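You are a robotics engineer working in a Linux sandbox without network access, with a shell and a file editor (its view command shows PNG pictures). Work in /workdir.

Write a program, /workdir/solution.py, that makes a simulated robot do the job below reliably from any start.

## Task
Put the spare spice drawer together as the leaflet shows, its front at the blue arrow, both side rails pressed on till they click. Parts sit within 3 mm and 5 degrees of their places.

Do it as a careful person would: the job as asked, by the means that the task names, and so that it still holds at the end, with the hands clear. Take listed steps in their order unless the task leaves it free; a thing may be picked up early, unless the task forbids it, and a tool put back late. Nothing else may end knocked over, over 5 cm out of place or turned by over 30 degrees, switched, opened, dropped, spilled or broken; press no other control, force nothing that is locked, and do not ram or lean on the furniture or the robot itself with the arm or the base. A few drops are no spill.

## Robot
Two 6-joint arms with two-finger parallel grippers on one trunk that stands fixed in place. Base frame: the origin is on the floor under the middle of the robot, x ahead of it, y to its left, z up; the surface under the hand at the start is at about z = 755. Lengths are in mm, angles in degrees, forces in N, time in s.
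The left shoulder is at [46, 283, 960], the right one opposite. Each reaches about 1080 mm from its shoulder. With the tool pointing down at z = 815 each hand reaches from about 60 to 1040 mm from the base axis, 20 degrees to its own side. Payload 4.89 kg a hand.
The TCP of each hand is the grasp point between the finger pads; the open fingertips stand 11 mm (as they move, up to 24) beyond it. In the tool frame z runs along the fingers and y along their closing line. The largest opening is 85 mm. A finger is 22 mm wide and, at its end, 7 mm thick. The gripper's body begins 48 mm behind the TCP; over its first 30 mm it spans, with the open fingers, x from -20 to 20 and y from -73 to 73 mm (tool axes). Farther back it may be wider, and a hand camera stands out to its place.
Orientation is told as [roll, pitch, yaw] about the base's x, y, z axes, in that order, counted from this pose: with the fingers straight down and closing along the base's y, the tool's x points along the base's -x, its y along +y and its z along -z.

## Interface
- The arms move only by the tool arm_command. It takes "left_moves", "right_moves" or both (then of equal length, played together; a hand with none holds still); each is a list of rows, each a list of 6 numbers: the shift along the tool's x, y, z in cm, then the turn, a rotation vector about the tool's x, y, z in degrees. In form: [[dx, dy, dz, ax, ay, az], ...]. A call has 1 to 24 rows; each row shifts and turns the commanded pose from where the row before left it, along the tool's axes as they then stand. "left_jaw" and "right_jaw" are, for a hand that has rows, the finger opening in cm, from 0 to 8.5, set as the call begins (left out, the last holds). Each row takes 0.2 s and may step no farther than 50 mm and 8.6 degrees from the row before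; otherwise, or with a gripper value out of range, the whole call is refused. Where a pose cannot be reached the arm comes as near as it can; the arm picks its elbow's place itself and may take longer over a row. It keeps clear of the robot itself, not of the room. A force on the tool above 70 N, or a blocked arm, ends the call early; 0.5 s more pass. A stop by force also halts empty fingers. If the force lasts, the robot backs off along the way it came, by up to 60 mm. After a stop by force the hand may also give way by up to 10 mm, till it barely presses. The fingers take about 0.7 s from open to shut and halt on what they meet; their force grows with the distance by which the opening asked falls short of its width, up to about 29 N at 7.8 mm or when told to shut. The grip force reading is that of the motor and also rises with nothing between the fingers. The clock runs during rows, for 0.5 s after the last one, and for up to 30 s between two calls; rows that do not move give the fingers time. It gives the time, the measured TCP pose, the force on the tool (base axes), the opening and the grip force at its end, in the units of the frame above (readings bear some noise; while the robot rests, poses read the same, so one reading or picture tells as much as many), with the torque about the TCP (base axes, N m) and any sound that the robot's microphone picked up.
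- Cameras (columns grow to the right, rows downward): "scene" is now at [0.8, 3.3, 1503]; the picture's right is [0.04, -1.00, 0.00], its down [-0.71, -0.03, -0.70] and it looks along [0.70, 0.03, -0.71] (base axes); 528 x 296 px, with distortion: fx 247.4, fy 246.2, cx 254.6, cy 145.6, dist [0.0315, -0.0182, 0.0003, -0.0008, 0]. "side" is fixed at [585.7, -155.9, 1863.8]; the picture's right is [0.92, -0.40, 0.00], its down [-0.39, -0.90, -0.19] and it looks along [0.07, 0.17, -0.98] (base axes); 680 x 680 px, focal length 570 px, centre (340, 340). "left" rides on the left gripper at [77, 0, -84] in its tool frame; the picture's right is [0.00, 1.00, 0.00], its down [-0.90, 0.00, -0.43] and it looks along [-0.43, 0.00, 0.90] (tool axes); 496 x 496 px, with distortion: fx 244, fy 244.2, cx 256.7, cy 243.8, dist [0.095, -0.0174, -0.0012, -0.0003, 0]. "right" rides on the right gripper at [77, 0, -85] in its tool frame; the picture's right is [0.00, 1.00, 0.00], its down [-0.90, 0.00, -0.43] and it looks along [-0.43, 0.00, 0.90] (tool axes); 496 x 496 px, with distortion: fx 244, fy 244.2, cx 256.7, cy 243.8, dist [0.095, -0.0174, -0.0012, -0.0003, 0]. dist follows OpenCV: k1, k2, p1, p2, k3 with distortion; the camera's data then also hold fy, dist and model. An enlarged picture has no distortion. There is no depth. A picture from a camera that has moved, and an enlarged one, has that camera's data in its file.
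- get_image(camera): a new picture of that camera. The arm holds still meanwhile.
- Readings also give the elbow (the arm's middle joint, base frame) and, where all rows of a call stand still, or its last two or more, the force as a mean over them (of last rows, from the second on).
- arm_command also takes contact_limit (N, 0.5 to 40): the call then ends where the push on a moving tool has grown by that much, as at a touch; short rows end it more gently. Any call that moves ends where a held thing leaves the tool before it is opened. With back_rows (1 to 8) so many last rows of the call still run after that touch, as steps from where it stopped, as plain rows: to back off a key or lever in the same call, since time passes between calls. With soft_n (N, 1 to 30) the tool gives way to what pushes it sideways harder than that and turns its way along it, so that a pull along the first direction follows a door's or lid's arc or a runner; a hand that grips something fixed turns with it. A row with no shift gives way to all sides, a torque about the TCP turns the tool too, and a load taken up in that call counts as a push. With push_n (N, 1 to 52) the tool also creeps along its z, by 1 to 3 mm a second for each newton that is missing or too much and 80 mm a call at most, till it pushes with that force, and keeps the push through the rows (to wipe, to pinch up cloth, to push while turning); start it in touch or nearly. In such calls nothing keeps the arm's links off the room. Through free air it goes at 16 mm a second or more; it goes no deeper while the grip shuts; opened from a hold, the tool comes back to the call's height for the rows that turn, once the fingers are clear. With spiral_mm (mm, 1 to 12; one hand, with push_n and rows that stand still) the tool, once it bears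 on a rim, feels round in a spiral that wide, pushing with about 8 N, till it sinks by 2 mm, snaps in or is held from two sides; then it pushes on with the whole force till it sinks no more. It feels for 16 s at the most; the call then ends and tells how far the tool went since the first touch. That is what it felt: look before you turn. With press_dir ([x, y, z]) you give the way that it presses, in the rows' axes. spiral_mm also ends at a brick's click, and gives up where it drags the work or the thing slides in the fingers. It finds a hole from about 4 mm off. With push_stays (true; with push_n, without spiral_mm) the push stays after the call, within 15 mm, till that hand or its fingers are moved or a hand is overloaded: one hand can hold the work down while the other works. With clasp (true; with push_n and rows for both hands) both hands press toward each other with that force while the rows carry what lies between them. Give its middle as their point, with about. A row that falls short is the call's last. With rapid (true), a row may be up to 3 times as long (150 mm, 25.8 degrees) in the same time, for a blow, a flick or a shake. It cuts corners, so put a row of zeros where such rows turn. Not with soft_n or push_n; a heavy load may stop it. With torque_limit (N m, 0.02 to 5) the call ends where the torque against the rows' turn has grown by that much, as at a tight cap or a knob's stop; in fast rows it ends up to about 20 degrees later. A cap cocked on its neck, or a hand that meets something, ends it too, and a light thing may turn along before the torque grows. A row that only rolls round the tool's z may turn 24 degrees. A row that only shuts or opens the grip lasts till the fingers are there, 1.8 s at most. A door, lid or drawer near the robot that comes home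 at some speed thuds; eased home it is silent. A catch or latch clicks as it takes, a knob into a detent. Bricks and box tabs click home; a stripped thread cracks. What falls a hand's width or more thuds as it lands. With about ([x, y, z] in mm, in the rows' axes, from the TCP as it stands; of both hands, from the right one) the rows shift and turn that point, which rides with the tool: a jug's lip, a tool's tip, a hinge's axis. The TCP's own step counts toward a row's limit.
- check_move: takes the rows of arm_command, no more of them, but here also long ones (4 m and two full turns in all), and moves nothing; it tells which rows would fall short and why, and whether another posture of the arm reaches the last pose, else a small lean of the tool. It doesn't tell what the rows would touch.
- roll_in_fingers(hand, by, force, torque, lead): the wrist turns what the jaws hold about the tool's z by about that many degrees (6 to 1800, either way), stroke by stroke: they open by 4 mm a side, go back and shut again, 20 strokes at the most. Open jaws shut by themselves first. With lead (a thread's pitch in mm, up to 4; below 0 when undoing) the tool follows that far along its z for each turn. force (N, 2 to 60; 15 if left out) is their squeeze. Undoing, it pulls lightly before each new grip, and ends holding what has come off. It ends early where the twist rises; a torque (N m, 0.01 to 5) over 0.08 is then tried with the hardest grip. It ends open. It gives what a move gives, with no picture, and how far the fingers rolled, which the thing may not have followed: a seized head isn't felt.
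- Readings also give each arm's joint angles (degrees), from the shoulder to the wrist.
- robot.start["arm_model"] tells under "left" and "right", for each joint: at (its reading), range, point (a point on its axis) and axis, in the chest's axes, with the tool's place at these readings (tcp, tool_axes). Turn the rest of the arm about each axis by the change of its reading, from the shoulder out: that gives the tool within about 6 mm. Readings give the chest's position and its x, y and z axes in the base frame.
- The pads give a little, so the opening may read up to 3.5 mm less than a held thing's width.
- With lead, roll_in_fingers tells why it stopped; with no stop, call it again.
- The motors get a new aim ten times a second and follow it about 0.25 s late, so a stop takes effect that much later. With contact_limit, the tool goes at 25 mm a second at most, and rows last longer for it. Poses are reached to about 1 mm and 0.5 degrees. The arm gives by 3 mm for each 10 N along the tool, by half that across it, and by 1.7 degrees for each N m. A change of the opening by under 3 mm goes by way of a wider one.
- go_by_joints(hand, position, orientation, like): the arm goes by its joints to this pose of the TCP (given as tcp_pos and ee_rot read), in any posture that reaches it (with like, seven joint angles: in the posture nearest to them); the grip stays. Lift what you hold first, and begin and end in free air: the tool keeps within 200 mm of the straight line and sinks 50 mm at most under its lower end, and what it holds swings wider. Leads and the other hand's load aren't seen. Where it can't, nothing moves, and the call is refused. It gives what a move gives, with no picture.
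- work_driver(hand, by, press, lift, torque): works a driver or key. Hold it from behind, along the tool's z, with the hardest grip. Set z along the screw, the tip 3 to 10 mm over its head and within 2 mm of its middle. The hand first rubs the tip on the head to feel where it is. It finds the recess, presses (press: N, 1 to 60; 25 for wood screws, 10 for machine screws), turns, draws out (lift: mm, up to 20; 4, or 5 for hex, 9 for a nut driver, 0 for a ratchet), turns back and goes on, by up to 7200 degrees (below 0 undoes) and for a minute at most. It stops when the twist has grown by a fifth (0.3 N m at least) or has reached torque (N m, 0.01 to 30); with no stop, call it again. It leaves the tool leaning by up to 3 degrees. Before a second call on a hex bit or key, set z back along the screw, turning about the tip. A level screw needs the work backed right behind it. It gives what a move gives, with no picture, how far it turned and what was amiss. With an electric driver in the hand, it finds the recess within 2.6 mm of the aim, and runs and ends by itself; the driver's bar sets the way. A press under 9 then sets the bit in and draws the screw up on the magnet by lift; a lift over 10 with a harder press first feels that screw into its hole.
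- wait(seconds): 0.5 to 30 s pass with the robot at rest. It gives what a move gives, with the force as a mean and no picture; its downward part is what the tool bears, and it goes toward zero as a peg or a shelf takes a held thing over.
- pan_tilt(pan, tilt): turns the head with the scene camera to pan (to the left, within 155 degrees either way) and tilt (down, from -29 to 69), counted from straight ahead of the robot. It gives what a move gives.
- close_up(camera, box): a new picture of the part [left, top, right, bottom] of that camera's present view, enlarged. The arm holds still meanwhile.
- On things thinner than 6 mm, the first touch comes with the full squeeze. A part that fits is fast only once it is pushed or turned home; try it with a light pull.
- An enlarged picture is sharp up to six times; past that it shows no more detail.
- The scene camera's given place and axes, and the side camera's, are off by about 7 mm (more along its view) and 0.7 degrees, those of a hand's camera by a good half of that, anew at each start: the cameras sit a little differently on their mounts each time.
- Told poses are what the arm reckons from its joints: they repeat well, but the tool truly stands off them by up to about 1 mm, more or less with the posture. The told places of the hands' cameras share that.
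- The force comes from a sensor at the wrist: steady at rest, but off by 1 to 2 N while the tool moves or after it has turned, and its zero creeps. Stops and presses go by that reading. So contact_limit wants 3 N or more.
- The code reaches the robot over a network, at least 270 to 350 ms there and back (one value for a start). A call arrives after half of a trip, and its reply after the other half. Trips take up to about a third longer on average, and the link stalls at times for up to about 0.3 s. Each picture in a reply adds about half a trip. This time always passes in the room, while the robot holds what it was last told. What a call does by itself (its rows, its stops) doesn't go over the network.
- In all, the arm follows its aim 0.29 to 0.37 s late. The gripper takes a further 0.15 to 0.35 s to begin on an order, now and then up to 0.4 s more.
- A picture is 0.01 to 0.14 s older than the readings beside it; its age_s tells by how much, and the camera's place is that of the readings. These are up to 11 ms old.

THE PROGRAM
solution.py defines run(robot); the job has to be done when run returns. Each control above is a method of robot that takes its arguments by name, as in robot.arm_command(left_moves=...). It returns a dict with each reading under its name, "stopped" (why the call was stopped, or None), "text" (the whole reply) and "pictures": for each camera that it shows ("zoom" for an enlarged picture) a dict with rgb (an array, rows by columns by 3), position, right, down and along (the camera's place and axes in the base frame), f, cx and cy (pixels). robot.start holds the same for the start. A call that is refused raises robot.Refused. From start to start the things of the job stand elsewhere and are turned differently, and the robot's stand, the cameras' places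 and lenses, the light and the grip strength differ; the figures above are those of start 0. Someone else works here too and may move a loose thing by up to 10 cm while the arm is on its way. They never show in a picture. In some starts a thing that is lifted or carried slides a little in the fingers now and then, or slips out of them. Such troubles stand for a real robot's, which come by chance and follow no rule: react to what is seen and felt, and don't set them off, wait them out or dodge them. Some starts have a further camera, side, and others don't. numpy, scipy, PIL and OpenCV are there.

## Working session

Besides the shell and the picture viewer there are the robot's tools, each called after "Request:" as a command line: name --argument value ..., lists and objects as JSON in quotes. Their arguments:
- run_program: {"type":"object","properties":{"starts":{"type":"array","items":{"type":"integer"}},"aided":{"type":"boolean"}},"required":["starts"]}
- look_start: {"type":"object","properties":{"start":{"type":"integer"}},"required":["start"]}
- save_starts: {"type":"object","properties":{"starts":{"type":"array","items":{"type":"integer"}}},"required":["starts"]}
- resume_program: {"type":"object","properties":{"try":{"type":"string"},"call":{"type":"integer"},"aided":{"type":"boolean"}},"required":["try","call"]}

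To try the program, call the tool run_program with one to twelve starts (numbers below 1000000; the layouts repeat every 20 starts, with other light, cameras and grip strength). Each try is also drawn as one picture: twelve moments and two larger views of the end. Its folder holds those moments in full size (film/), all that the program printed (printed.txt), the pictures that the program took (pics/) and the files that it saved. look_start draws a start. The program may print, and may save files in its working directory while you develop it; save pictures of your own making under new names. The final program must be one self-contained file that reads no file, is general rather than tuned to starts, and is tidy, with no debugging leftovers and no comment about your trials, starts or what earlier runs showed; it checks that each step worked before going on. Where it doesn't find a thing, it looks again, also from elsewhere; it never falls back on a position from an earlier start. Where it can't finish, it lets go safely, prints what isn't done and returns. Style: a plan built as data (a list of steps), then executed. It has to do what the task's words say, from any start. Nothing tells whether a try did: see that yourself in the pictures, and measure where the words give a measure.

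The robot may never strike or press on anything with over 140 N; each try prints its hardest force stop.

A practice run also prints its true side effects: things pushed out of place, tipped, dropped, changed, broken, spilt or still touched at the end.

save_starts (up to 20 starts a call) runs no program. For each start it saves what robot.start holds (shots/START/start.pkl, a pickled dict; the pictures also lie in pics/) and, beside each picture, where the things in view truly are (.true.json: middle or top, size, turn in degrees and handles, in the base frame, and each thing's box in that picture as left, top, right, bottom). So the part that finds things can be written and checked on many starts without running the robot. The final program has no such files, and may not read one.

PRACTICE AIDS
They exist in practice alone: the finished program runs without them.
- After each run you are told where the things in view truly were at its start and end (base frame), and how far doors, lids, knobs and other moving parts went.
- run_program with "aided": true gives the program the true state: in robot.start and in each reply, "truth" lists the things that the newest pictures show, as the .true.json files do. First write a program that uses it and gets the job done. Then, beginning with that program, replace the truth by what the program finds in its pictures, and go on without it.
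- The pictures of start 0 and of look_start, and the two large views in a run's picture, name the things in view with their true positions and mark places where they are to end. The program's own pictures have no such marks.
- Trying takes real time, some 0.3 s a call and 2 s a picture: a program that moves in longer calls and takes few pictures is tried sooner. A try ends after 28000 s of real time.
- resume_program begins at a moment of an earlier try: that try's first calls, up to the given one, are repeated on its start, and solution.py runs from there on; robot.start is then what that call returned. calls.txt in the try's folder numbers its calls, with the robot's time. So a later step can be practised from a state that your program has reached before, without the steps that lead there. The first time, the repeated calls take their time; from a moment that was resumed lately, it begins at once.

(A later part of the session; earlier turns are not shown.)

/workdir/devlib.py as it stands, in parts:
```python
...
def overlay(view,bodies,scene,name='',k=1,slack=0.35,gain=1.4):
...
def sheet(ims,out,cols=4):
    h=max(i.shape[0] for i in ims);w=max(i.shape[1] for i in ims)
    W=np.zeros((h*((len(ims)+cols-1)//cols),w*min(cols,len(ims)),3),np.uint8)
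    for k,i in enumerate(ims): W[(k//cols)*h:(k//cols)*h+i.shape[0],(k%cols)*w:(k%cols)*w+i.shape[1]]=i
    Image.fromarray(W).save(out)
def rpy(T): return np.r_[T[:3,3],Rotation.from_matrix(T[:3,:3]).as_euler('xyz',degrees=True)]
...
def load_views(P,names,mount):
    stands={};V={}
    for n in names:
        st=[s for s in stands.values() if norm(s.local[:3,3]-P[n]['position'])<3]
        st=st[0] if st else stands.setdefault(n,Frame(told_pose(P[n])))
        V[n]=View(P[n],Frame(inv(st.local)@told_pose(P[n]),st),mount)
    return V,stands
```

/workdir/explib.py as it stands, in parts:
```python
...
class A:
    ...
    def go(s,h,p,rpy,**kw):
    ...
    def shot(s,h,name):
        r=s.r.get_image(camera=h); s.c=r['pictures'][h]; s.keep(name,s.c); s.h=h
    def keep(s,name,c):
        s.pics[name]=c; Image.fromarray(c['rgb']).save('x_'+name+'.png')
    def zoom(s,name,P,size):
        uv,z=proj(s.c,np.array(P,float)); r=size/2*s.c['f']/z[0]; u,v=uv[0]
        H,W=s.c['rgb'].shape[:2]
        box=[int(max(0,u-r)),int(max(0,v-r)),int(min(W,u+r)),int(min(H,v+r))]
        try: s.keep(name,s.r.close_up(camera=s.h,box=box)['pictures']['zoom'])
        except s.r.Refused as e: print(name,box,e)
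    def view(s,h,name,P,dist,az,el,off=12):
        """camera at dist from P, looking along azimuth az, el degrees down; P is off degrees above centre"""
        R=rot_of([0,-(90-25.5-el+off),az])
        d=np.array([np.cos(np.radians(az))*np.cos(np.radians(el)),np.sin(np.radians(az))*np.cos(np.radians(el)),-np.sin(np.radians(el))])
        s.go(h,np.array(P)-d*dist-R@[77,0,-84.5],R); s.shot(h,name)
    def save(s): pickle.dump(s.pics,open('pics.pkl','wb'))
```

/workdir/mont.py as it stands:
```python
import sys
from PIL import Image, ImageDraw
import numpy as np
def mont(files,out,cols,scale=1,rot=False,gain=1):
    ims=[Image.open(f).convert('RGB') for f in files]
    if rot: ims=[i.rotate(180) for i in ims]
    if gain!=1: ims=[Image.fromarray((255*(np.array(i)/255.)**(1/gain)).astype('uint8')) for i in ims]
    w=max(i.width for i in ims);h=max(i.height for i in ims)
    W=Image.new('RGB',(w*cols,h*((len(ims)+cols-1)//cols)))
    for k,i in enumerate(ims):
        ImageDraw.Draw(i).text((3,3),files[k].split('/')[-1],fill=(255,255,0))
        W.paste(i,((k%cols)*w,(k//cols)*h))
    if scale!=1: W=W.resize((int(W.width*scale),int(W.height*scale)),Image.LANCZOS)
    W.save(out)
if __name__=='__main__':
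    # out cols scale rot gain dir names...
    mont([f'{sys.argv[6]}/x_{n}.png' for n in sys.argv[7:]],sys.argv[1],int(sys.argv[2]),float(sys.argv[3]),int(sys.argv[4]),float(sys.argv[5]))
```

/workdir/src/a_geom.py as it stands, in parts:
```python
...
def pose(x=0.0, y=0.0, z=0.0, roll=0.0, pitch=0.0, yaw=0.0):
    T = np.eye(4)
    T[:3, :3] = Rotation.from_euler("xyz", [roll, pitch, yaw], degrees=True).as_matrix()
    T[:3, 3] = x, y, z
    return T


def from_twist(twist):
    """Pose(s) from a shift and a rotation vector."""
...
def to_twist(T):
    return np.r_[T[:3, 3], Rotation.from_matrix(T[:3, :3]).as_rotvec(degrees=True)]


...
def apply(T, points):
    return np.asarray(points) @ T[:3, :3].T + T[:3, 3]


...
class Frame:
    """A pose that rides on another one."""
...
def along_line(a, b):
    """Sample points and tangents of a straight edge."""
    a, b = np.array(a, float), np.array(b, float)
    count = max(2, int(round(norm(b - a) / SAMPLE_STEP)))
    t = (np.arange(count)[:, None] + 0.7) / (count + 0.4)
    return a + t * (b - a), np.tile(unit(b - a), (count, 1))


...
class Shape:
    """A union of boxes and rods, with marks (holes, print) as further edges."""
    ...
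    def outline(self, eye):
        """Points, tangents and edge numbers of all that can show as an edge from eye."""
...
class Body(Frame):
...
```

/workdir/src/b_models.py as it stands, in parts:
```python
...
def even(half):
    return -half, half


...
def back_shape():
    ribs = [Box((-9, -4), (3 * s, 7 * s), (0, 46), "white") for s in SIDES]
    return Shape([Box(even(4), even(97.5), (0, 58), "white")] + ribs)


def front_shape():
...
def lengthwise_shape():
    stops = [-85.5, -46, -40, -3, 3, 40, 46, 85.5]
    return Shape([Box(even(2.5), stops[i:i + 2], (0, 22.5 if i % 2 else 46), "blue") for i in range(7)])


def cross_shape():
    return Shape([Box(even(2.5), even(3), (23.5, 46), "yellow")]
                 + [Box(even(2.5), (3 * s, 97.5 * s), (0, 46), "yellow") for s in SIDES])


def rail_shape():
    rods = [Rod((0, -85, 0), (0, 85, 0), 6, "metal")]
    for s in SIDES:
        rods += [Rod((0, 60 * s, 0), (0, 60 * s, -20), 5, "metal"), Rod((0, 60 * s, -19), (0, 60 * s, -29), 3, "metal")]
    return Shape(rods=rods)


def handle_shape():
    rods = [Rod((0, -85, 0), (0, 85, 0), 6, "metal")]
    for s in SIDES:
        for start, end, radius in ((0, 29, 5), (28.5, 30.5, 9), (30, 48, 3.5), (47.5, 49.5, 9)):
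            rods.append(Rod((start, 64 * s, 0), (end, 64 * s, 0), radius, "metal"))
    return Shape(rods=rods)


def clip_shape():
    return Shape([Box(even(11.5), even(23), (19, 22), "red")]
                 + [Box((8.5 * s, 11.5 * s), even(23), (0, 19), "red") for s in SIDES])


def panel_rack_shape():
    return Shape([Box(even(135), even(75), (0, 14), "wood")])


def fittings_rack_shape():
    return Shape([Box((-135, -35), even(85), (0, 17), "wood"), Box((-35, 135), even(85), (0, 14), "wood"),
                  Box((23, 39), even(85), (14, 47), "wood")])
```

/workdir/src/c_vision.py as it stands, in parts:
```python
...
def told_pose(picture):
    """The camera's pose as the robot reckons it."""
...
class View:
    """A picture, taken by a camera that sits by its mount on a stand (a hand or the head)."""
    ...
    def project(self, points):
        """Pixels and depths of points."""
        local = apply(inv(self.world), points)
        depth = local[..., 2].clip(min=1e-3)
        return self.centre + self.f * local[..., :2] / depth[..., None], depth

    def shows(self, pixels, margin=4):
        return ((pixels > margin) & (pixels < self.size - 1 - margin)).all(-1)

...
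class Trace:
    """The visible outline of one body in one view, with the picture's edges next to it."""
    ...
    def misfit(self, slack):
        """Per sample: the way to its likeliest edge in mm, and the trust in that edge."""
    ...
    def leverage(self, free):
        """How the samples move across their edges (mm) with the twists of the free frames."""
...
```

View /workdir/v/a.png

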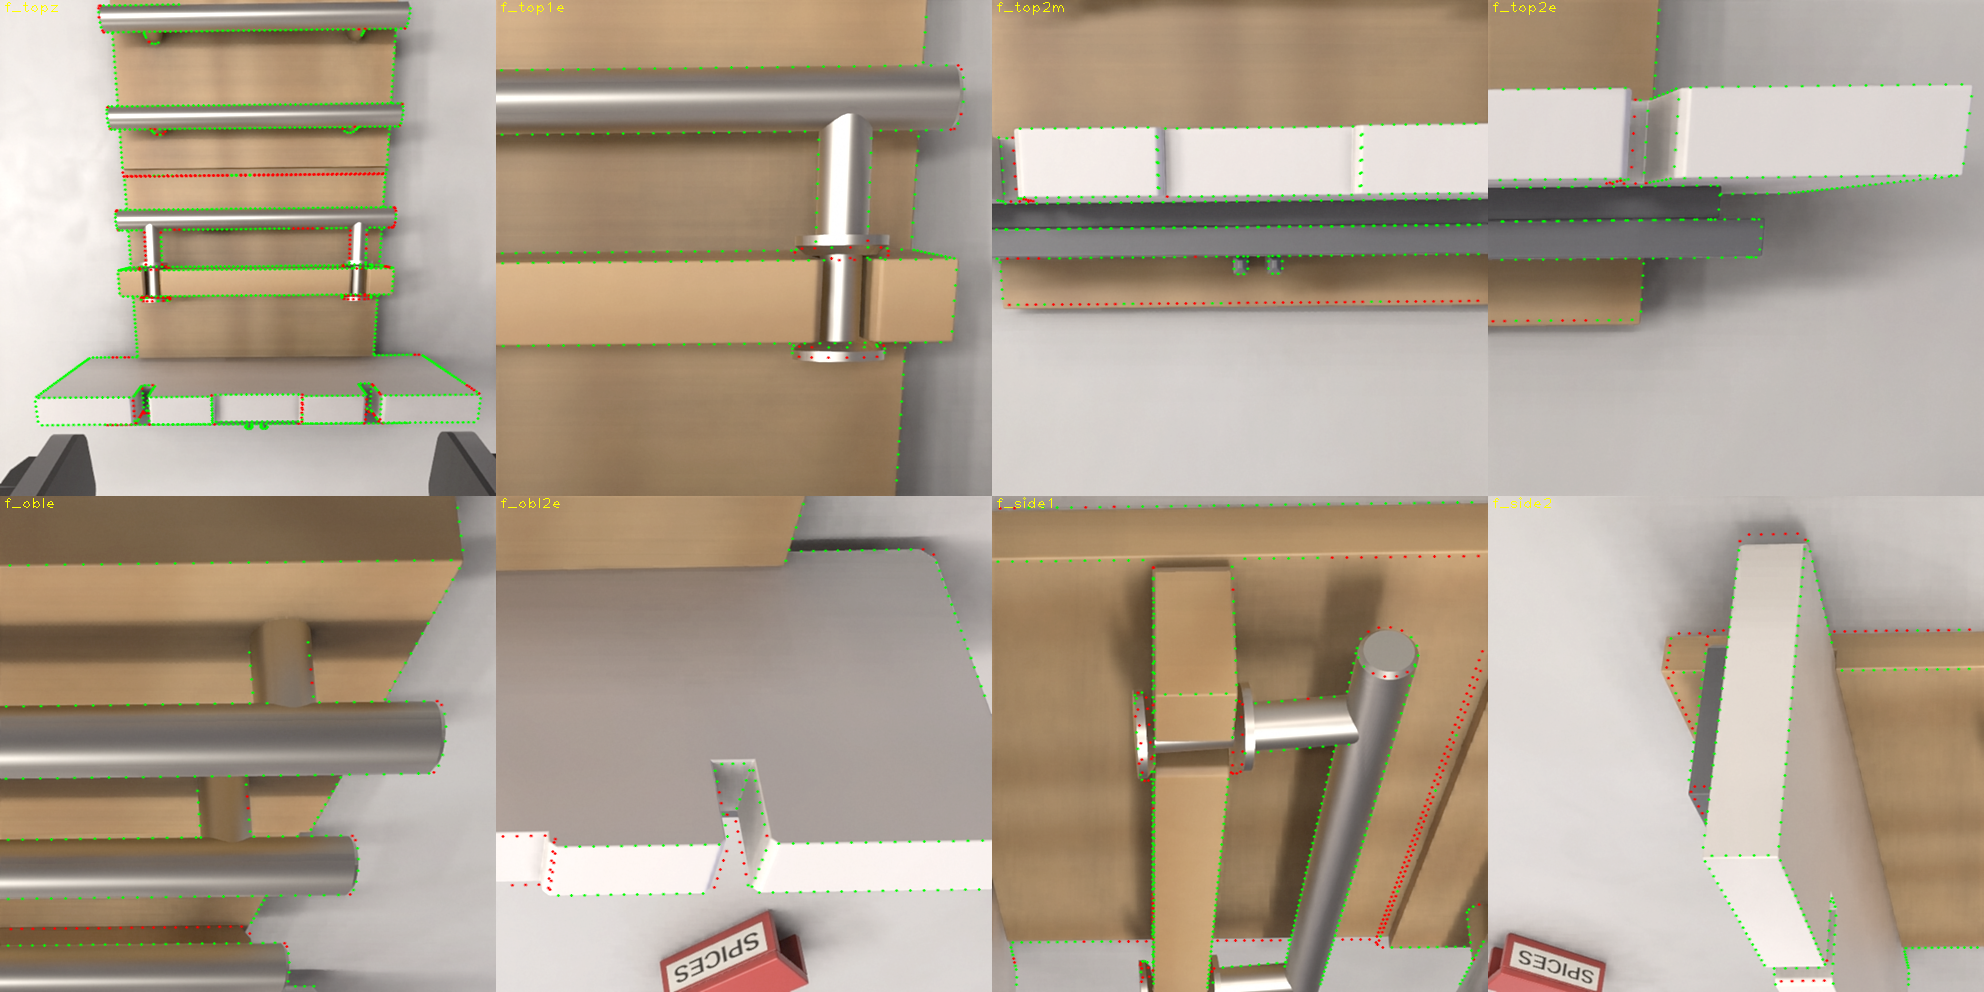

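```bash
cd /workdir; cat >> devlib.py <<'E'
def fit_dims(views,bodies,scene,make,dims,pri,slacks=(1.5,1,.7,.5,.35,.35)):
    keys=list(dims)
    for sl in slacks:
        for b in bodies: b.shape=make(**dims)
        fit(views,[b for b in scene if b in pri or b in bodies],scene,pri,slacks=(sl,))
        alt=[make(**{**dims,k:dims[k]+1e-3}) for k in keys]
        n=len(keys);free=[b for b in bodies if b in pri];H=np.diag(np.r_[np.ones(n)*.02,np.concatenate([1/np.array(pri[b],float)**2 for b in free]+[[]])]);g=np.zeros(len(H))
        for v in views:
            for b in bodies:
                t=Trace(v,b,scene,3*sl)
                if not t.count: continue
                way,trust=t.misfit(sl);J=t.leverage([b])[:,:3];e=apply(inv(b.world),v.eye);p0=b.shape.outline(e)[0]
                A=[]
                for s in alt:
                    p=s.outline(e)[0]
                    A.append(((p-p0)[t.index]*J).sum(1)*1e3 if p.shape==p0.shape else np.zeros(t.count))
                A=np.c_[np.array(A).T,t.leverage(free)] if free else np.array(A).T
                w=trust*t.weight/(.1**2+(.5*t.scale)**2)
                H+=A.T*w@A;g+=A.T*w@way
        d=np.linalg.solve(H,g);sd=np.sqrt(np.diag(inv(H)))
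        for i,k in enumerate(keys): dims[k]+=d[i]
    print(bodies[0].name,' '.join('%s=%.2f(%.2f)'%(k,dims[k],sd[i]) for i,k in enumerate(keys)))
    for b in bodies: print('   ',b.name,rpy(b.local))
E
cat > m2.py <<'E'
from devlib import *
P=pickle.load(open('runs/004_start0/pics.pkl','rb'))
mount=Frame(from_twist([-2.65,3.59,3.93,-0.05,-0.39,0.49]))
V,stands=load_views(P,[n for n in P if n.startswith('f_') and 'dist' not in P[n]],mount)
rack=Body('rack',fittings_rack_shape(),pose(685,-331.6,755,yaw=-8.8))
B=[rack,Body('r1',rail_shape(),pose(-115,0,37),rack),Body('r2',rail_shape(),pose(-65,0,37),rack),Body('h',handle_shape(),pose(-8,0,37,pitch=-4),rack),Body('front',front_shape(),pose(114.5,0,11),rack)]
pri={b:[3,3,3,1,1,1] for b in B}
for s in stands.values(): pri[s]=[.1,.1,.1,.02,.02,.02]
def handle(a,b,c,d,rn,rc,rp,y,L):
    rods = [Rod((0, -L, 0), (0, L, 0), 6, "metal")]
    for s in SIDES:
        for start, end, radius in ((0, a+.3, rp), (a, b, rc), (b-.3, c+.3, rn), (c, d, rc)):
            rods.append(Rod((start, y * s, 0), (end, y * s, 0), radius, "metal"))
    return Shape(rods=rods)
def rail(L,r,y,rp,h):
    return Shape(rods=[Rod((0,-L,0),(0,L,0),r,'metal')]+[Rod((0,y*s,0),(0,y*s,-h),rp,'metal') for s in SIDES])
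def frack(x0,x1,z1,z2,b0,b1,z3):
    return Shape([Box((-x0, x1), even(85), (0, z1), "wood"), Box((x1, x0), even(85), (0, z2), "wood"),Box((b0, b1), even(85), (z2, z3), "wood")])
vs=list(V.values())
fit_dims(vs,[rack],B,frack,dict(x0=135,x1=-38,z1=17,z2=14,b0=23,b1=39,z3=47),pri,slacks=(1.5,.7,.4))
fit_dims(vs,[B[3]],B,handle,dict(a=28.5,b=30,c=48.5,d=50,rn=4,rc=9,rp=5,y=64,L=85),pri,slacks=(.7,.5,.35))
fit_dims(vs,B[1:3],B,rail,dict(L=85,r=6,y=60,rp=5.5,h=20),pri,slacks=(.7,.5,.35))
print(rpy(B[4].local))
V2,stands=load_views(P,[n for n in P if n.startswith('c_') and 'dist' not in P[n]],mount)
clip=Body('clip',clip_shape(),pose(961,-261,755,yaw=35))
def mk(w,L,h,t,i): return Shape([Box(even(w), even(L), (t, h), "red")]+ [Box((i * s, w * s), even(L), (0, t), "red") for s in SIDES]+[Box((-w-.15,-w),even(20),(3.5,16),'white')])
pri={clip:[3,3,3,.1,.1,1]}
for s in stands.values(): pri[s]=[.5,.5,.5,.02,.02,.02]
fit_dims(list(V2.values()),[clip],[clip],mk,dict(w=11.5,L=23,h=22,t=18,i=8.5),pri)
ims=[overlay(V2[n],[clip],[clip],n) for n in ('c_az','c_bz')]
# left camera
mount=Frame(np.eye(4))
V,stands=load_views(P,[n for n in P if n.startswith('pr_')],mount)
rack=Body('rack',panel_rack_shape(),pose(698,337,755,yaw=-3.3))
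B=[rack]+[Body('c',cross_shape(),pose(x,0,6),rack) for x in(-110,-55,0)]+[Body('l',lengthwise_shape(),pose(55,0,6),rack),Body('b',back_shape(),pose(110,0,6),rack)]
vs=list(V.values())
fit(vs,B,B,{rack:[2,2,.5,.1,.1,1],mount:[4,4,4,.5,.5,.5]},slacks=(5,4,3,2,1.5,1))
print(to_twist(mount.local))
pri={b:[3,3,3,1,1,1] for b in B}
for s in stands.values(): pri[s]=[.1,.1,.1,.02,.02,.02]
pri[mount]=[1,1,1,.1,.1,.1]
fit_dims(vs,B[1:4],B,lambda t,L,h,w,d:Shape([Box(even(t), even(w), (d, h), "yellow")]+ [Box(even(t), (w * s, L * s), (0, h), "yellow") for s in SIDES]),dict(t=2.5,L=97.5,h=46,w=3,d=23.5),pri,slacks=(1,.5,.35))
def ln(t,L,h,d,a,b,c):
    stops=[-L,-c,-b,-a,a,b,c,L];return Shape([Box(even(t), stops[i:i + 2], (0, d if i % 2 else h), "blue") for i in range(7)])
fit_dims(vs,B[4:5],B,ln,dict(t=2.5,L=85.5,h=46,d=22.5,a=3,b=40,c=46),pri,slacks=(1,.5,.35))
fit_dims(vs,B[5:6],B,lambda t,L,h,r,a,b,rh:Shape([Box(even(t), even(L), (0, h), "white")] + [Box((-r, -t), (a * s, b * s), (0, rh), "white") for s in SIDES]),dict(t=4,L=97.5,h=58,r=9,a=3,b=7,rh=46),pri,slacks=(1,.5,.35))
fit_dims(vs,B[:1],B,lambda x,y,z:Shape([Box(even(x),even(y),(0,z),'wood')]),dict(x=135,y=75,z=14),pri,slacks=(1,.5))
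ims+=[overlay(V[n],B,B,n) for n in ('pr_obl2e','pr_obl0e')]
sheet(ims,'v/a.png')
E
export OPENBLAS_NUM_THREADS=1; time python3 m2.py
```

```text
rack x0=135.21(0.03) x1=-39.08(0.06) z1=16.56(0.06) z2=12.33(0.06) b0=22.28(0.04) b1=38.08(0.04) z3=46.22(0.07)
    rack [ 685.28 -331.83  756.13    0.06    0.02   -8.79]
h a=27.97(0.04) b=30.22(0.07) c=48.26(0.04) d=50.16(0.04) rn=4.03(0.14) rc=8.83(0.03) rp=5.05(0.03) y=64.14(0.02) L=84.35(0.05)
    h [-7.8   0.1  36.68 -0.11 -4.27 -0.01]
r1 L=84.46(0.04) r=6.00(0.01) y=60.17(0.03) rp=5.18(0.03) h=20.08(0.11)
    r1 [-115.01    0.16   36.78   -0.15   -0.41    0.03]
    r2 [-64.88   0.14  36.8   -0.2   -0.2    0.03]
[114.4    0.11  10.65   0.01  -0.08   0.01]
clip w=11.55(0.02) L=22.99(0.02) h=20.91(0.06) t=17.30(0.10) i=8.52(0.04)
    clip [ 961.78 -260.65  755.97    0.08   -0.24   34.54]
[-2.28 -1.11  1.19  0.07 -0.37  0.35]
c t=2.46(0.01) L=97.54(0.03) h=45.54(0.10) w=2.88(0.03) d=23.38(0.13)
    c [-110.06    0.02    6.48   -0.02    0.16   -0.06]
    c [-54.87   0.02   6.44  -0.02   0.11  -0.05]
    c [ 0.37  0.08  6.33  0.03  0.07 -0.01]
l t=2.42(0.02) L=85.54(0.05) h=44.95(0.22) d=21.34(0.19) a=2.97(0.03) b=40.02(0.03) c=46.10(0.03)
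    l [55.51  0.01  6.71  0.01  0.14  0.02]
b t=3.98(0.03) L=97.60(0.05) h=58.02(0.21) r=9.13(0.10) a=2.78(0.03) b=7.00(0.03) rh=45.84(0.21)
    b [110.92  -0.04   5.85   0.09  -0.14   0.12]
rack x=135.08(2.76) y=75.12(0.05) z=13.58(0.07)
    rack [698.35 337.11 755.43   0.14  -0.06  -3.5 ]
real	0m38.421s
user	0m33.283s
sys	0m3.915s
```

View /workdir/v/a.png

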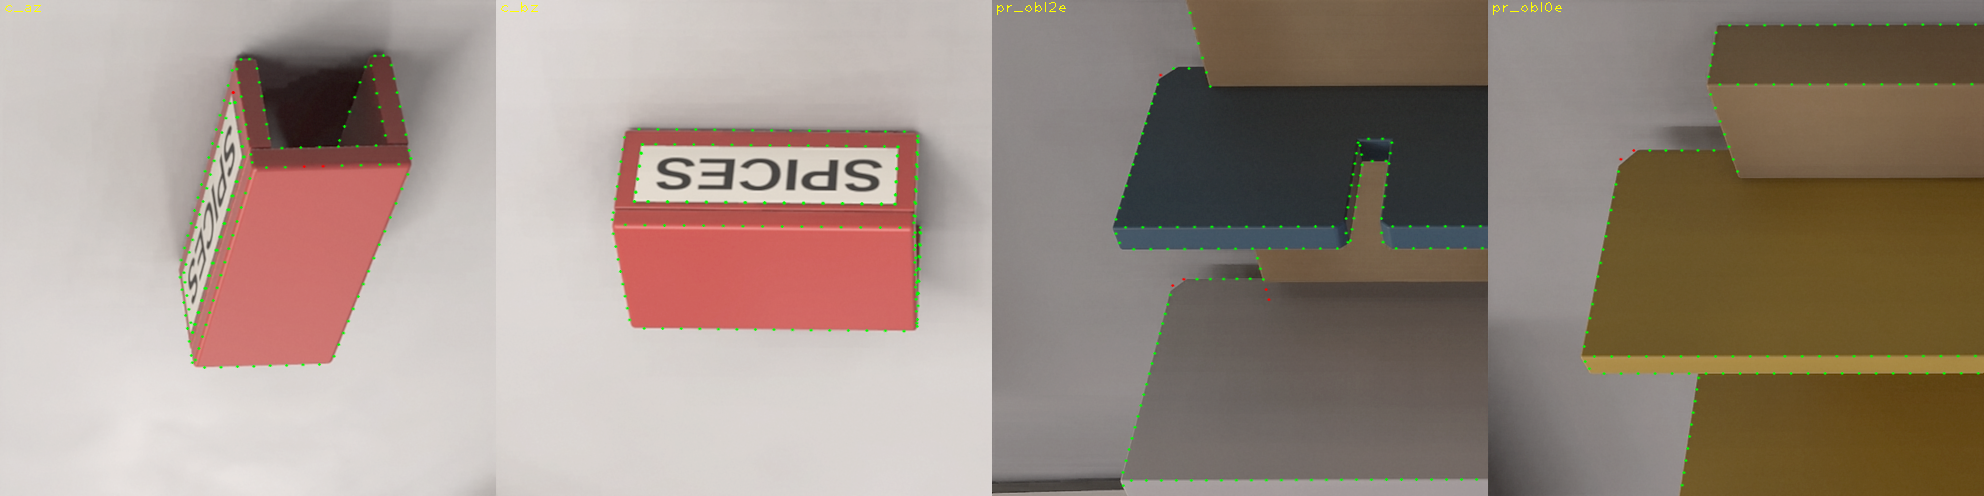

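```bash
cd /workdir; cat explib.py > solution.py; cat >> solution.py <<'E'
def run(robot):
    import time
    a=A(robot)
    a.go('right',[500,-350,1050],[0,0,0])
    T=np.array([560,100,950.])
    a.go('left',T,[0,0,0])
    a.view('right','g_a',T+[-20,0,70],330,90,5,off=15)
    a.zoom('g_az',T+[-20,0,70],280)
    a.go('left',T,[0,0,-90])
    for w in (8.5,4.5,2.5,0.5):
        a.go('left',T,[0,0,-90],left_jaw=w); print(a.last['left_width'],a.last['left_finger_force'])
        a.shot('left','own%d'%(w*10)); a.pics['own%d'%(w*10)]['r']={k:v for k,v in a.last.items() if k!='pictures'}
        a.keep('ownz%d'%(w*10),robot.close_up(camera='left',box=[90,150,430,490])['pictures']['zoom'])
        a.c=a.pics['g_a'];a.h='right';a.zoom('g_b%d'%(w*10),T+[0,0,60],220)
    a.save()
    for ax in range(6):
        o=[]
        for d in [1,1,1,1,-1,-1,-1,-1]:
            row=[0.]*6;row[ax]=d*(0.03 if ax<3 else 0.2)
            r=robot.arm_command(left_moves=[row,[0]*6,[0]*6]);o.append(r['left_tcp_pos']+r['left_ee_rot'])
        print(ax,*[' '.join('%.1f'%x for x in q) for q in np.array(o)-[*T,0,0,-90]],sep=' | ')
    r=robot.wait(seconds=2);print(r['left_tcp_pos'],r['left_ee_rot'],r['left_force'])
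    print(robot.check_move(left_moves=[[0,60,0,0,0,0]]))
    r=robot.pan_tilt(pan=0,tilt=47);print(list(r),list(r['pictures']))
    r=robot.close_up(camera='scene',box=[200.5,100,300,160]);print(list(r))
E
```

```text
(no output)
```

Request:
run_program --starts '[0]' --aided true

```text
start 0: the program ran to its end; ended at 111 s after 74 calls; force stops 0; side effects: none; picture: runs/005_start0/film.png
truly, at the start (base frame, mm): drawer base middle [709.0, 33.0, 784.0], turned -99.0 degrees; back panel middle [805.0, 331.0, 790.0], turned -93.0 degrees; drawer front middle [789.0, -348.0, 806.0], turned -99.0 degrees; lengthwise divider middle [753.0, 334.0, 784.0], turned -93.0 degrees; cross divider middle [698.0, 337.0, 784.0], turned -93.0 degrees; cross divider middle [643.0, 340.0, 784.0], turned -93.0 degrees; cross divider middle [588.0, 344.0, 784.0], turned -93.0 degrees; bar handle middle [699.0, -334.0, 793.0], turned -99.0 degrees; label clip middle [961.0, -261.0, 766.0], turned -55.0 degrees; side rail middle [572.0, -314.0, 780.0], turned -9.0 degrees; side rail middle [621.0, -322.0, 780.0], turned -9.0 degrees; fittings rack middle [685.0, -332.0, 778.0], turned -99.0 degrees; panel rack middle [698.0, 337.0, 762.0], turned -93.0 degrees; leaflet middle [970.0, 224.0, 888.0], turned -91.0 degrees
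truly, at the end (base frame, mm): drawer base middle [709.0, 33.0, 784.0], turned -99.0 degrees; back panel middle [805.0, 331.0, 790.0], turned -93.0 degrees; drawer front middle [789.0, -348.0, 806.0], turned -99.0 degrees; lengthwise divider middle [753.0, 334.0, 784.0], turned -93.0 degrees; cross divider middle [698.0, 337.0, 784.0], turned -93.0 degrees; cross divider middle [643.0, 340.0, 784.0], turned -93.0 degrees; cross divider middle [588.0, 344.0, 784.0], turned -93.0 degrees; bar handle middle [699.0, -334.0, 793.0], turned -99.0 degrees; label clip middle [961.0, -261.0, 766.0], turned -55.0 degrees; side rail middle [572.0, -314.0, 780.0], turned -9.0 degrees; side rail middle [621.0, -322.0, 780.0], turned -9.0 degrees; panel rack middle [698.0, 337.0, 762.0], turned -93.0 degrees; fittings rack middle [685.0, -332.0, 778.0], turned -99.0 degrees; leaflet middle [970.0, 224.0, 888.0], turned -91.0 degrees
', 'truth': [{'name': 'drawer base', 'centre': [709.0, 33.0, 784.0], 'size': [234.0, 200.0, 58.0], 'yaw': -99.0, 'tilt': 0, 'foot_top_z': [755.0, 813.0]}, {'name': 'back panel', 'centre': [805.0, 331.0, 790.0], 'size': [195.0, 13.0, 58.0], 'yaw': -93.0, 'tilt': 0, 'foot_top_z': [761.0, 819.0]}, {'name': 'drawer front', 'centre': [789.0, -348.0, 806.0], 'size': [244.0, 36.0, 91.0], 'yaw': -99.0, 'tilt': 0, 'foot_top_z': [761.0, 852.0]}, {'name': 'lengthwise divider', 'centre': [753.0, 334.0, 784.0], 'size': [171.0, 5.0, 46.0], 'yaw': -93.0, 'tilt': 0, 'foot_top_z': [761.0, 807.0]}, {'name': 'cross divider', 'centre': [698.0, 337.0, 784.0], 'size': [195.0, 5.0, 46.0], 'yaw': -93.0, 'tilt': 0, 'foot_top_z': [761.0, 807.0]}, {'name': 'cross divider', 'centre': [643.0, 340.0, 784.0], 'size': [195.0, 5.0, 46.0], 'yaw': -93.0, 'tilt': 0, 'foot_top_z': [761.0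, 807.0]}, {'name': 'cross divider', 'centre': [588.0, 344.0, 784.0], 'size': [195.0, 5.0, 46.0], 'yaw': -93.0, 'tilt': 0, 'foot_top_z': [761.0, 807.0]}, {'name': 'bar handle', 'centre': [699.0, -334.0, 793.0], 'size': [170.0, 56.0, 18.0], 'yaw': -99.0, 'tilt': 4, 'foot_top_z': [783.0, 804.0]}, {'name': 'label clip', 'centre': [961.0, -261.0, 766.0], 'size': [46.0, 23.0, 22.0], 'yaw': -55.0, 'tilt': 0, 'foot_top_z': [755.0, 777.0]}, {'name': 'side rail', 'centre': [572.0, -314.0, 780.0], 'size': [12.0, 170.0, 35.0], 'yaw': -9.0, 'tilt': 0, 'foot_top_z': [763.0, 798.0]}, {'name': 'side rail', 'centre': [621.0, -322.0, 780.0], 'size': [12.0, 170.0, 35.0], 'yaw': -9.0, 'tilt': 0, 'foot_top_z': [763.0, 798.0]}, {'name': 'panel rack', 'centre': [698.0, 337.0, 762.0], 'size': [150.0, 270.0, 14.0], 'yaw': -93.0, 'tilt': 0, 'foot_top_z': [755.0, 769.0]}, {'name': 'fittings rack', 'centre': [685.0, -332.0, 778.0], 'size': [170.0, 270.0, 47.0], 'yaw': -99.0, 'tilt': 0, 'foot_top_z': [755.0, 802.0]}, {'name': 'leaflet', 'centre': [970.0, 224.0, 888.0], 'size': [420.0, 193.0, 265.0], 'yaw': -91.0, 'tilt': 0, 'foot_top_z': [755.0, 1020.0]}], 'pictures': {}}
['stopped', 'text', 'time_s', 'left_tcp_pos', 'left_ee_rot', 'left_force', 'left_wrist_torque', 'left_width', 'left_finger_force', 'left_joint angles', 'left_elbow', 'right_tcp_pos', 'right_ee_rot', 'right_force', 'right_wrist_torque', 'right_width', 'right_finger_force', 'right_joint angles', 'right_elbow', 'chest position', 'chest axes', 'head pan, tilt', 'truth', 'pictures'] []
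['stopped', 'text', '4.92 times; it has an f, cx and cy of its own', 'truth', 'pictures']
```

```bash
cd /workdir; cut -c1-330 runs/005_start0/printed.txt | head -19; python3 mont.py v/a.png 4 1 1 1.8 runs/005_start0 g_a g_az g_b85 g_b25 g_b5 own85 own25 own5
```

```text
right [ 500. -350. 1050.] [499.8, -349.8, 1050.1] [0.0, -0.1, 0.0] None
left [560. 100. 950.] [560.1, 100.0, 950.4] [0.0, 0.0, 0.0] None
right [ 540.  -126.7 1100.4] [540.2, -126.9, 1100.5] [0.9, -74.2, 89.3] None
left [560. 100. 950.] [560.2, 100.1, 950.5] [-0.1, -0.1, -90.0] None
left [560. 100. 950.] [560.2, 100.1, 950.6] [-0.1, -0.1, -90.0] None
85.3 0.0
left [560. 100. 950.] [560.2, 100.1, 950.6] [-0.1, -0.1, -90.0] None
45.4 0.0
left [560. 100. 950.] [560.2, 100.1, 950.6] [-0.1, -0.1, -90.0] None
25.2 0.0
left [560. 100. 950.] [560.2, 100.1, 950.6] [-0.1, -0.1, -90.0] None
4.7 0.1
0 | 0.2 0.1 0.6 -0.1 -0.1 0.0 | 0.2 0.1 0.6 -0.1 -0.1 0.0 | 0.2 0.1 0.6 -0.1 -0.1 0.0 | 0.2 1.4 0.5 -0.1 -0.1 0.0 | 0.2 1.4 0.5 -0.1 -0.1 0.0 | 0.3 0.1 0.5 -0.1 -0.1 0.0 | 0.3 0.1 0.5 -0.1 -0.1 0.0 | 0.3 0.1 0.5 -0.1 -0.1 0.0
1 | 0.3 0.1 0.5 -0.1 -0.1 0.0 | 0.3 0.1 0.5 -0.1 -0.1 0.0 | 1.2 0.3 0.5 -0.1 -0.1 0.0 | 1.2 0.3 0.5 -0.1 -0.1 0.0 | 1.2 0.3 0.5 -0.1 -0.1 0.0 | 1.2 0.3 0.5 -0.1 -0.1 0.0 | 0.3 0.3 0.6 -0.1 -0.1 0.0 | 0.3 0.3 0.6 -0.1 -0.1 0.0
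2 | 0.3 0.1 -0.3 -0.1 -0.1 0.0 | 0.3 0.1 -0.3 -0.1 -0.1 0.0 | 0.3 0.1 -0.3 -0.1 -0.1 0.0 | 0.2 0.4 -1.5 -0.1 -0.1 0.0 | 0.2 0.4 -1.5 -0.1 -0.1 0.0 | 0.3 0.2 -0.3 -0.1 -0.1 0.0 | 0.3 0.2 -0.4 -0.1 -0.1 0.0 | 0.3 0.2 -0.4 -0.1 -0.1 0.0
3 | 0.3 0.2 -0.4 -0.1 -0.1 0.0 | 0.3 0.2 -0.4 -0.1 -0.1 0.0 | 0.4 0.2 -0.4 -0.6 -0.1 0.0 | 0.4 0.2 -0.4 -0.6 -0.1 0.0 | 0.4 0.2 -0.4 -0.6 -0.1 0.0 | 0.4 0.2 -0.4 -0.6 -0.1 0.0 | 0.3 0.2 -0.3 -0.1 -0.1 0.0 | 0.3 0.2 -0.3 -0.1 -0.1 0.0
4 | 0.3 0.2 -0.3 -0.1 -0.1 0.0 | 0.3 0.1 -0.4 -0.1 0.4 0.0 | 0.3 0.1 -0.3 -0.1 0.4 0.0 | 0.3 0.0 -0.3 -0.1 0.9 0.0 | 0.3 0.1 -0.3 -0.1 0.4 0.0 | 0.3 0.1 -0.3 -0.1 0.4 0.0 | 0.3 0.1 -0.3 -0.1 0.4 0.0 | 0.3 0.2 -0.2 -0.1 -0.1 0.0
5 | 0.3 0.2 -0.3 -0.1 -0.1 0.0 | 0.3 0.2 -0.3 -0.1 -0.1 -0.5 | 0.3 0.2 -0.3 -0.1 -0.1 -0.5 | 0.3 0.2 -0.3 -0.1 -0.1 -0.5 | 0.3 0.2 -0.3 -0.1 -0.1 -0.5 | 0.3 0.2 -0.3 -0.1 -0.1 -0.5 | 0.3 0.2 -0.3 -0.1 -0.1 -0.5 | 0.3 0.2 -0.2 -0.1 -0.1 0.0
[560.3, 100.2, 949.8] [-0.1, -0.1, -90.0] [-2.7, -2.2, -3.4]
```

View /workdir/v/a.png

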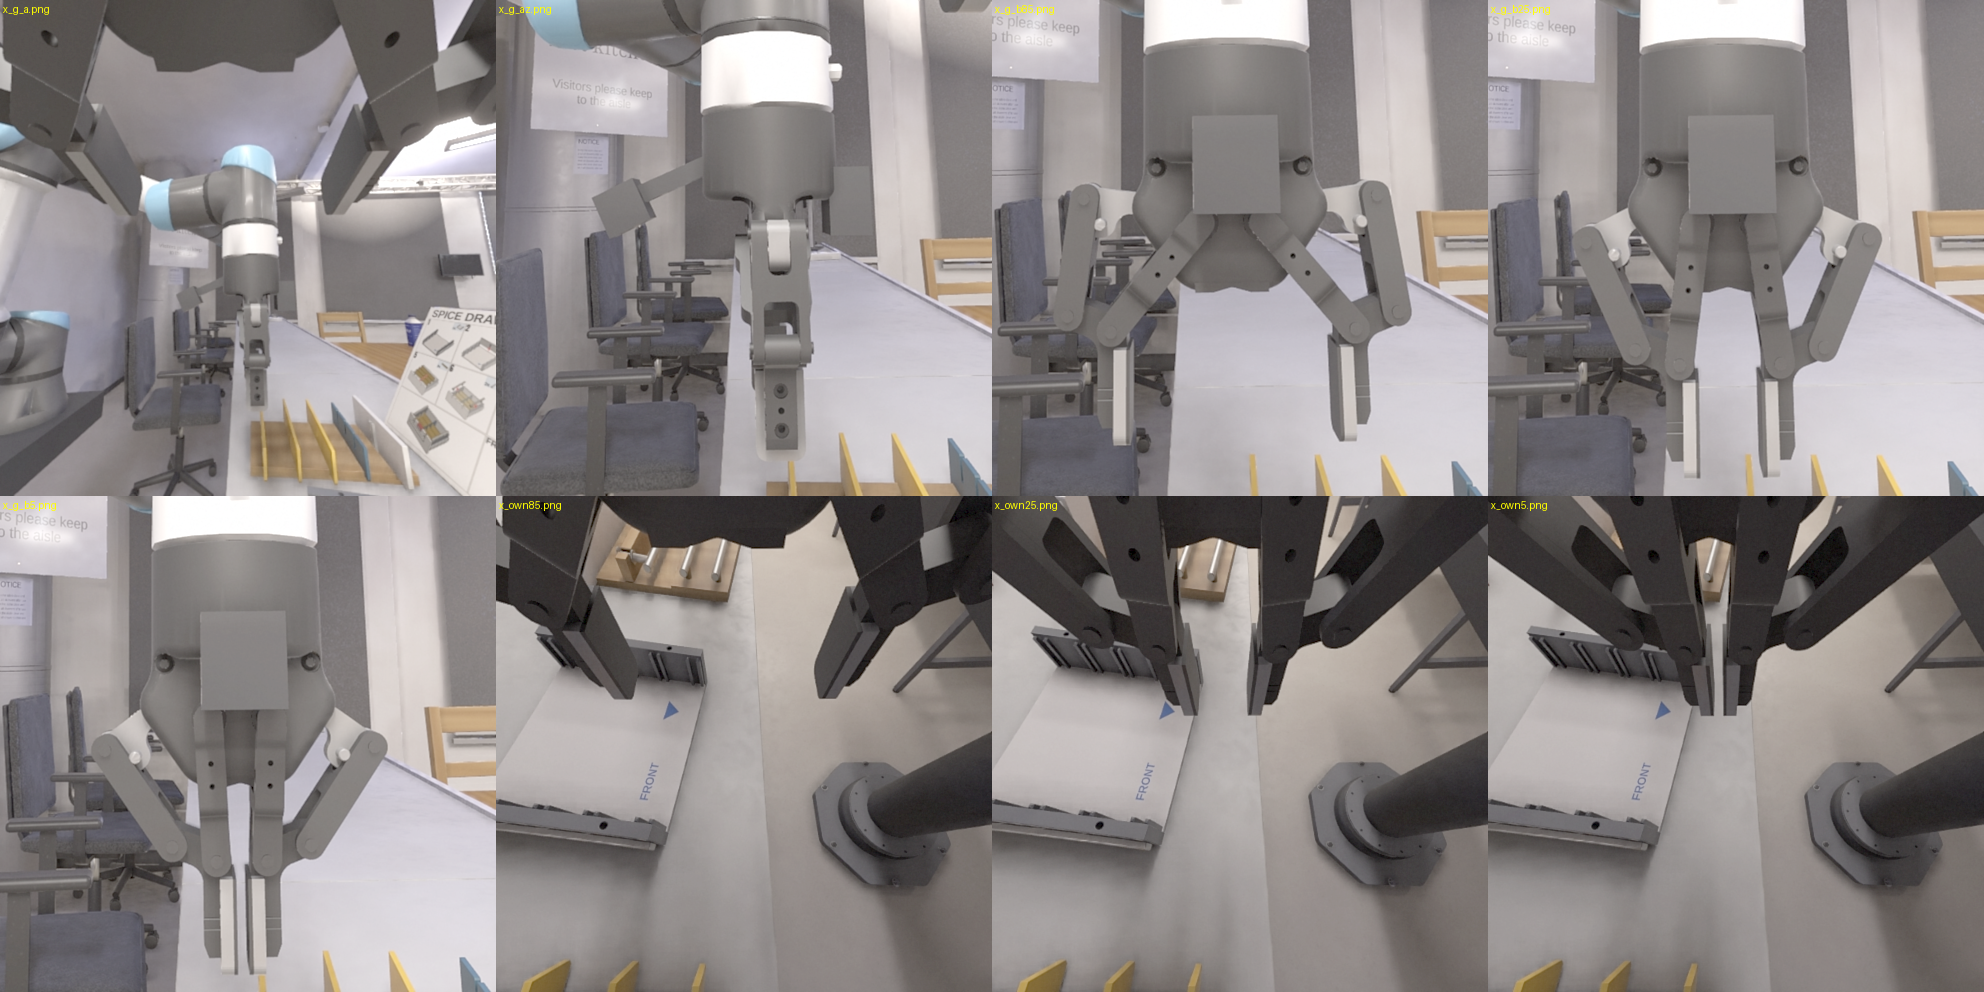

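```bash
cd /workdir; df -h . | tail -1
cat > m3.py <<'E'
from devlib import *
import json
P=pickle.load(open('runs/004_start0/pics.pkl','rb'))
mount=Frame(from_twist([-2.28,-1.11,1.19,0.07,-0.37,0.35]))
V,st=load_views(P,['leaf','pr_top','pr_obl','pr_obl2'],mount)
b=Body('leaf',None,pose(874,226,757,0,30,-1))
fit_dims(list(V.values()),[b],[b],lambda h,w:Shape([Box((0,.3),even(w),(0,h),'paper')]),dict(h=300,w=210),{b:[10,10,10,.5,5,3]},slacks=(10,8,6,4,3,2,1))
v=V['leaf'];yy,zz=np.meshgrid(np.arange(230,-230,-.5),np.arange(320,-20,-.5))
px=v.project(apply(b.world,np.stack([0*yy,yy,zz],-1)))[0]
im=cv2.remap(v.rgb,px.astype(np.float32),None,cv2.INTER_LINEAR).mean(2)
from scipy.signal import find_peaks
print('rows',zz[find_peaks(-np.percentile(im[:,60:-60],80,axis=1),prominence=6)[0],0])
print('cols',yy[0,find_peaks(-np.percentile(im[130:440],80,axis=0),prominence=6)[0]])
# colours
C={}
for s in range(20):
    d=pickle.load(open(f'shots/{s}/start.pkl','rb'))
    for c in('left','right','side'):
        v=View(d['pictures'][c],Frame(told_pose(d['pictures'][c])),Frame(np.eye(4)))
        T=json.load(open(f'shots/{s}/pics/000_{c}.true.json'))['things']
        g=np.array([[x,y,755] for x in range(600,850,10) for y in range(-400,400,10)]);p=v.project(g)[0];p=p[v.shows(p)].astype(int)
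        L=np.log(v.rgb+4);q=L[p[:,1],p[:,0]];q=q[q.sum(1)>np.percentile(q.sum(1),50)];w=np.median(q,0);L=L-w
        F=np.stack([L[...,0]-L[...,1],L[...,1]-L[...,2],L[...,1]],-1)
        for t in T:
            x0,y0,x1,y1=t['box'];f=F[y0:y1,x0:x1].reshape(-1,3);n=t['name']
            m={'label clip':f[:,0]>.5,'cross divider':f[:,1]>.8,'fittings rack':(f[:,1]>.25),'lengthwise divider':f[:,0]<-.2,'drawer base':(f[:,2]<-.6)&(f[:,2]>-1.6)&(abs(f[:,:2])<.15).all(1)}.get(n)
            if m is not None and m.sum()>30: C.setdefault(n,[]).append(np.median(f[m],0))
for n in C: print(n,len(C[n]),*np.percentile(C[n],[0,10,50,90,100],axis=0).T)
E
export OPENBLAS_NUM_THREADS=1; time python3 m3.py
```

```text
/dev/vda        252G  1.6G   80G   2% /
leaf h=300.55(0.31) w=206.27(0.20)
    leaf [874.59 230.01 761.31   0.15  30.1   -1.21]
rows [303.  269.5 210.  182.5 128.5  94.5  19.    6.5  -2. ]
cols [ 197.5   97.5   -3.5 -104.5 -167.5 -178.5 -205. ]Traceback (most recent call last):
  File "/workdir/m3.py", line 25, in <module>
    x0,y0,x1,y1=t['box'];f=F[y0:y1,x0:x1].reshape(-1,3);n=t['name']
                ~^^^^^^^
KeyError: 'box'

real	0m7.639s
user	0m3.661s
sys	0m3.134s
```

```bash
cd /workdir; python3 - <<'E'
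s=open('m3.py').read()
s=s.replace("for t in T:\n","for t in T:\n            if 'box' not in t: continue\n")
s=s.replace("lambda h,w:Shape([Box((0,.3),even(w),(0,h),'paper')]),dict(h=300,w=210),{b:[10,10,10,.5,5,3]},slacks=(10,8,6,4,3,2,1))","lambda h,w,c,r0,r:Shape([Box((0,.3),even(w),(0,h),'paper')],marks=[along_line((0,-2*c,r0+i*r),(0,2*c,r0+i*r)) for i in range(4)]+[along_line((0,c*i,r0+r*(i%2)),(0,c*i,r0+3*r)) for i in range(-2,3)]),dict(h=300,w=210,c=100.7,r0=6.5,r=87.7),{b:[10,10,10,.5,5,3]},slacks=(3,2,1,1))").replace("pose(874,226,757,0,30,-1)","pose(874.6,226.5,761,0,30,-1.2)")
open('m3.py','w').write(s)
E
export OPENBLAS_NUM_THREADS=1; time python3 m3.py
```

```text
leaf h=299.94(0.26) w=209.29(0.14) c=100.77(0.08) r0=5.52(0.16) r=87.60(0.09)
    leaf [874.15 227.54 761.3   -0.3   29.76  -1.92]
rows [302.  269.  210.5 182.5 129.   95.   20.   13.    7.5  -1.5]
cols [ 200.5   99.5   -1.5 -101.5 -163.5 -175.  -201. ]
drawer base 50 [-0.04 -0.03 -0.01  0.01  0.06] [-0.06 -0.05 -0.03 -0.01 -0.  ] [-1.21 -1.11 -0.93 -0.75 -0.69]
lengthwise divider 37 [-0.27 -0.26 -0.24 -0.23 -0.21] [-0.19 -0.18 -0.16 -0.12 -0.09] [-1.45 -1.32 -0.98 -0.84 -0.63]
cross divider 120 [0.2  0.24 0.3  0.37 0.43] [0.81 0.88 1.01 1.14 1.27] [-1.45 -1.29 -0.9  -0.6   0.02]
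label clip 52 [0.55 0.67 0.84 1.01 1.09] [-0.01  0.01  0.03  0.05  0.08] [-1.42 -1.07 -0.92 -0.66 -0.43]
fittings rack 40 [0.16 0.18 0.21 0.23 0.27] [0.27 0.28 0.32 0.36 0.37] [-1.75 -0.54 -0.39 -0.28 -0.26]
real	0m10.124s
user	0m7.529s
sys	0m2.774s
```

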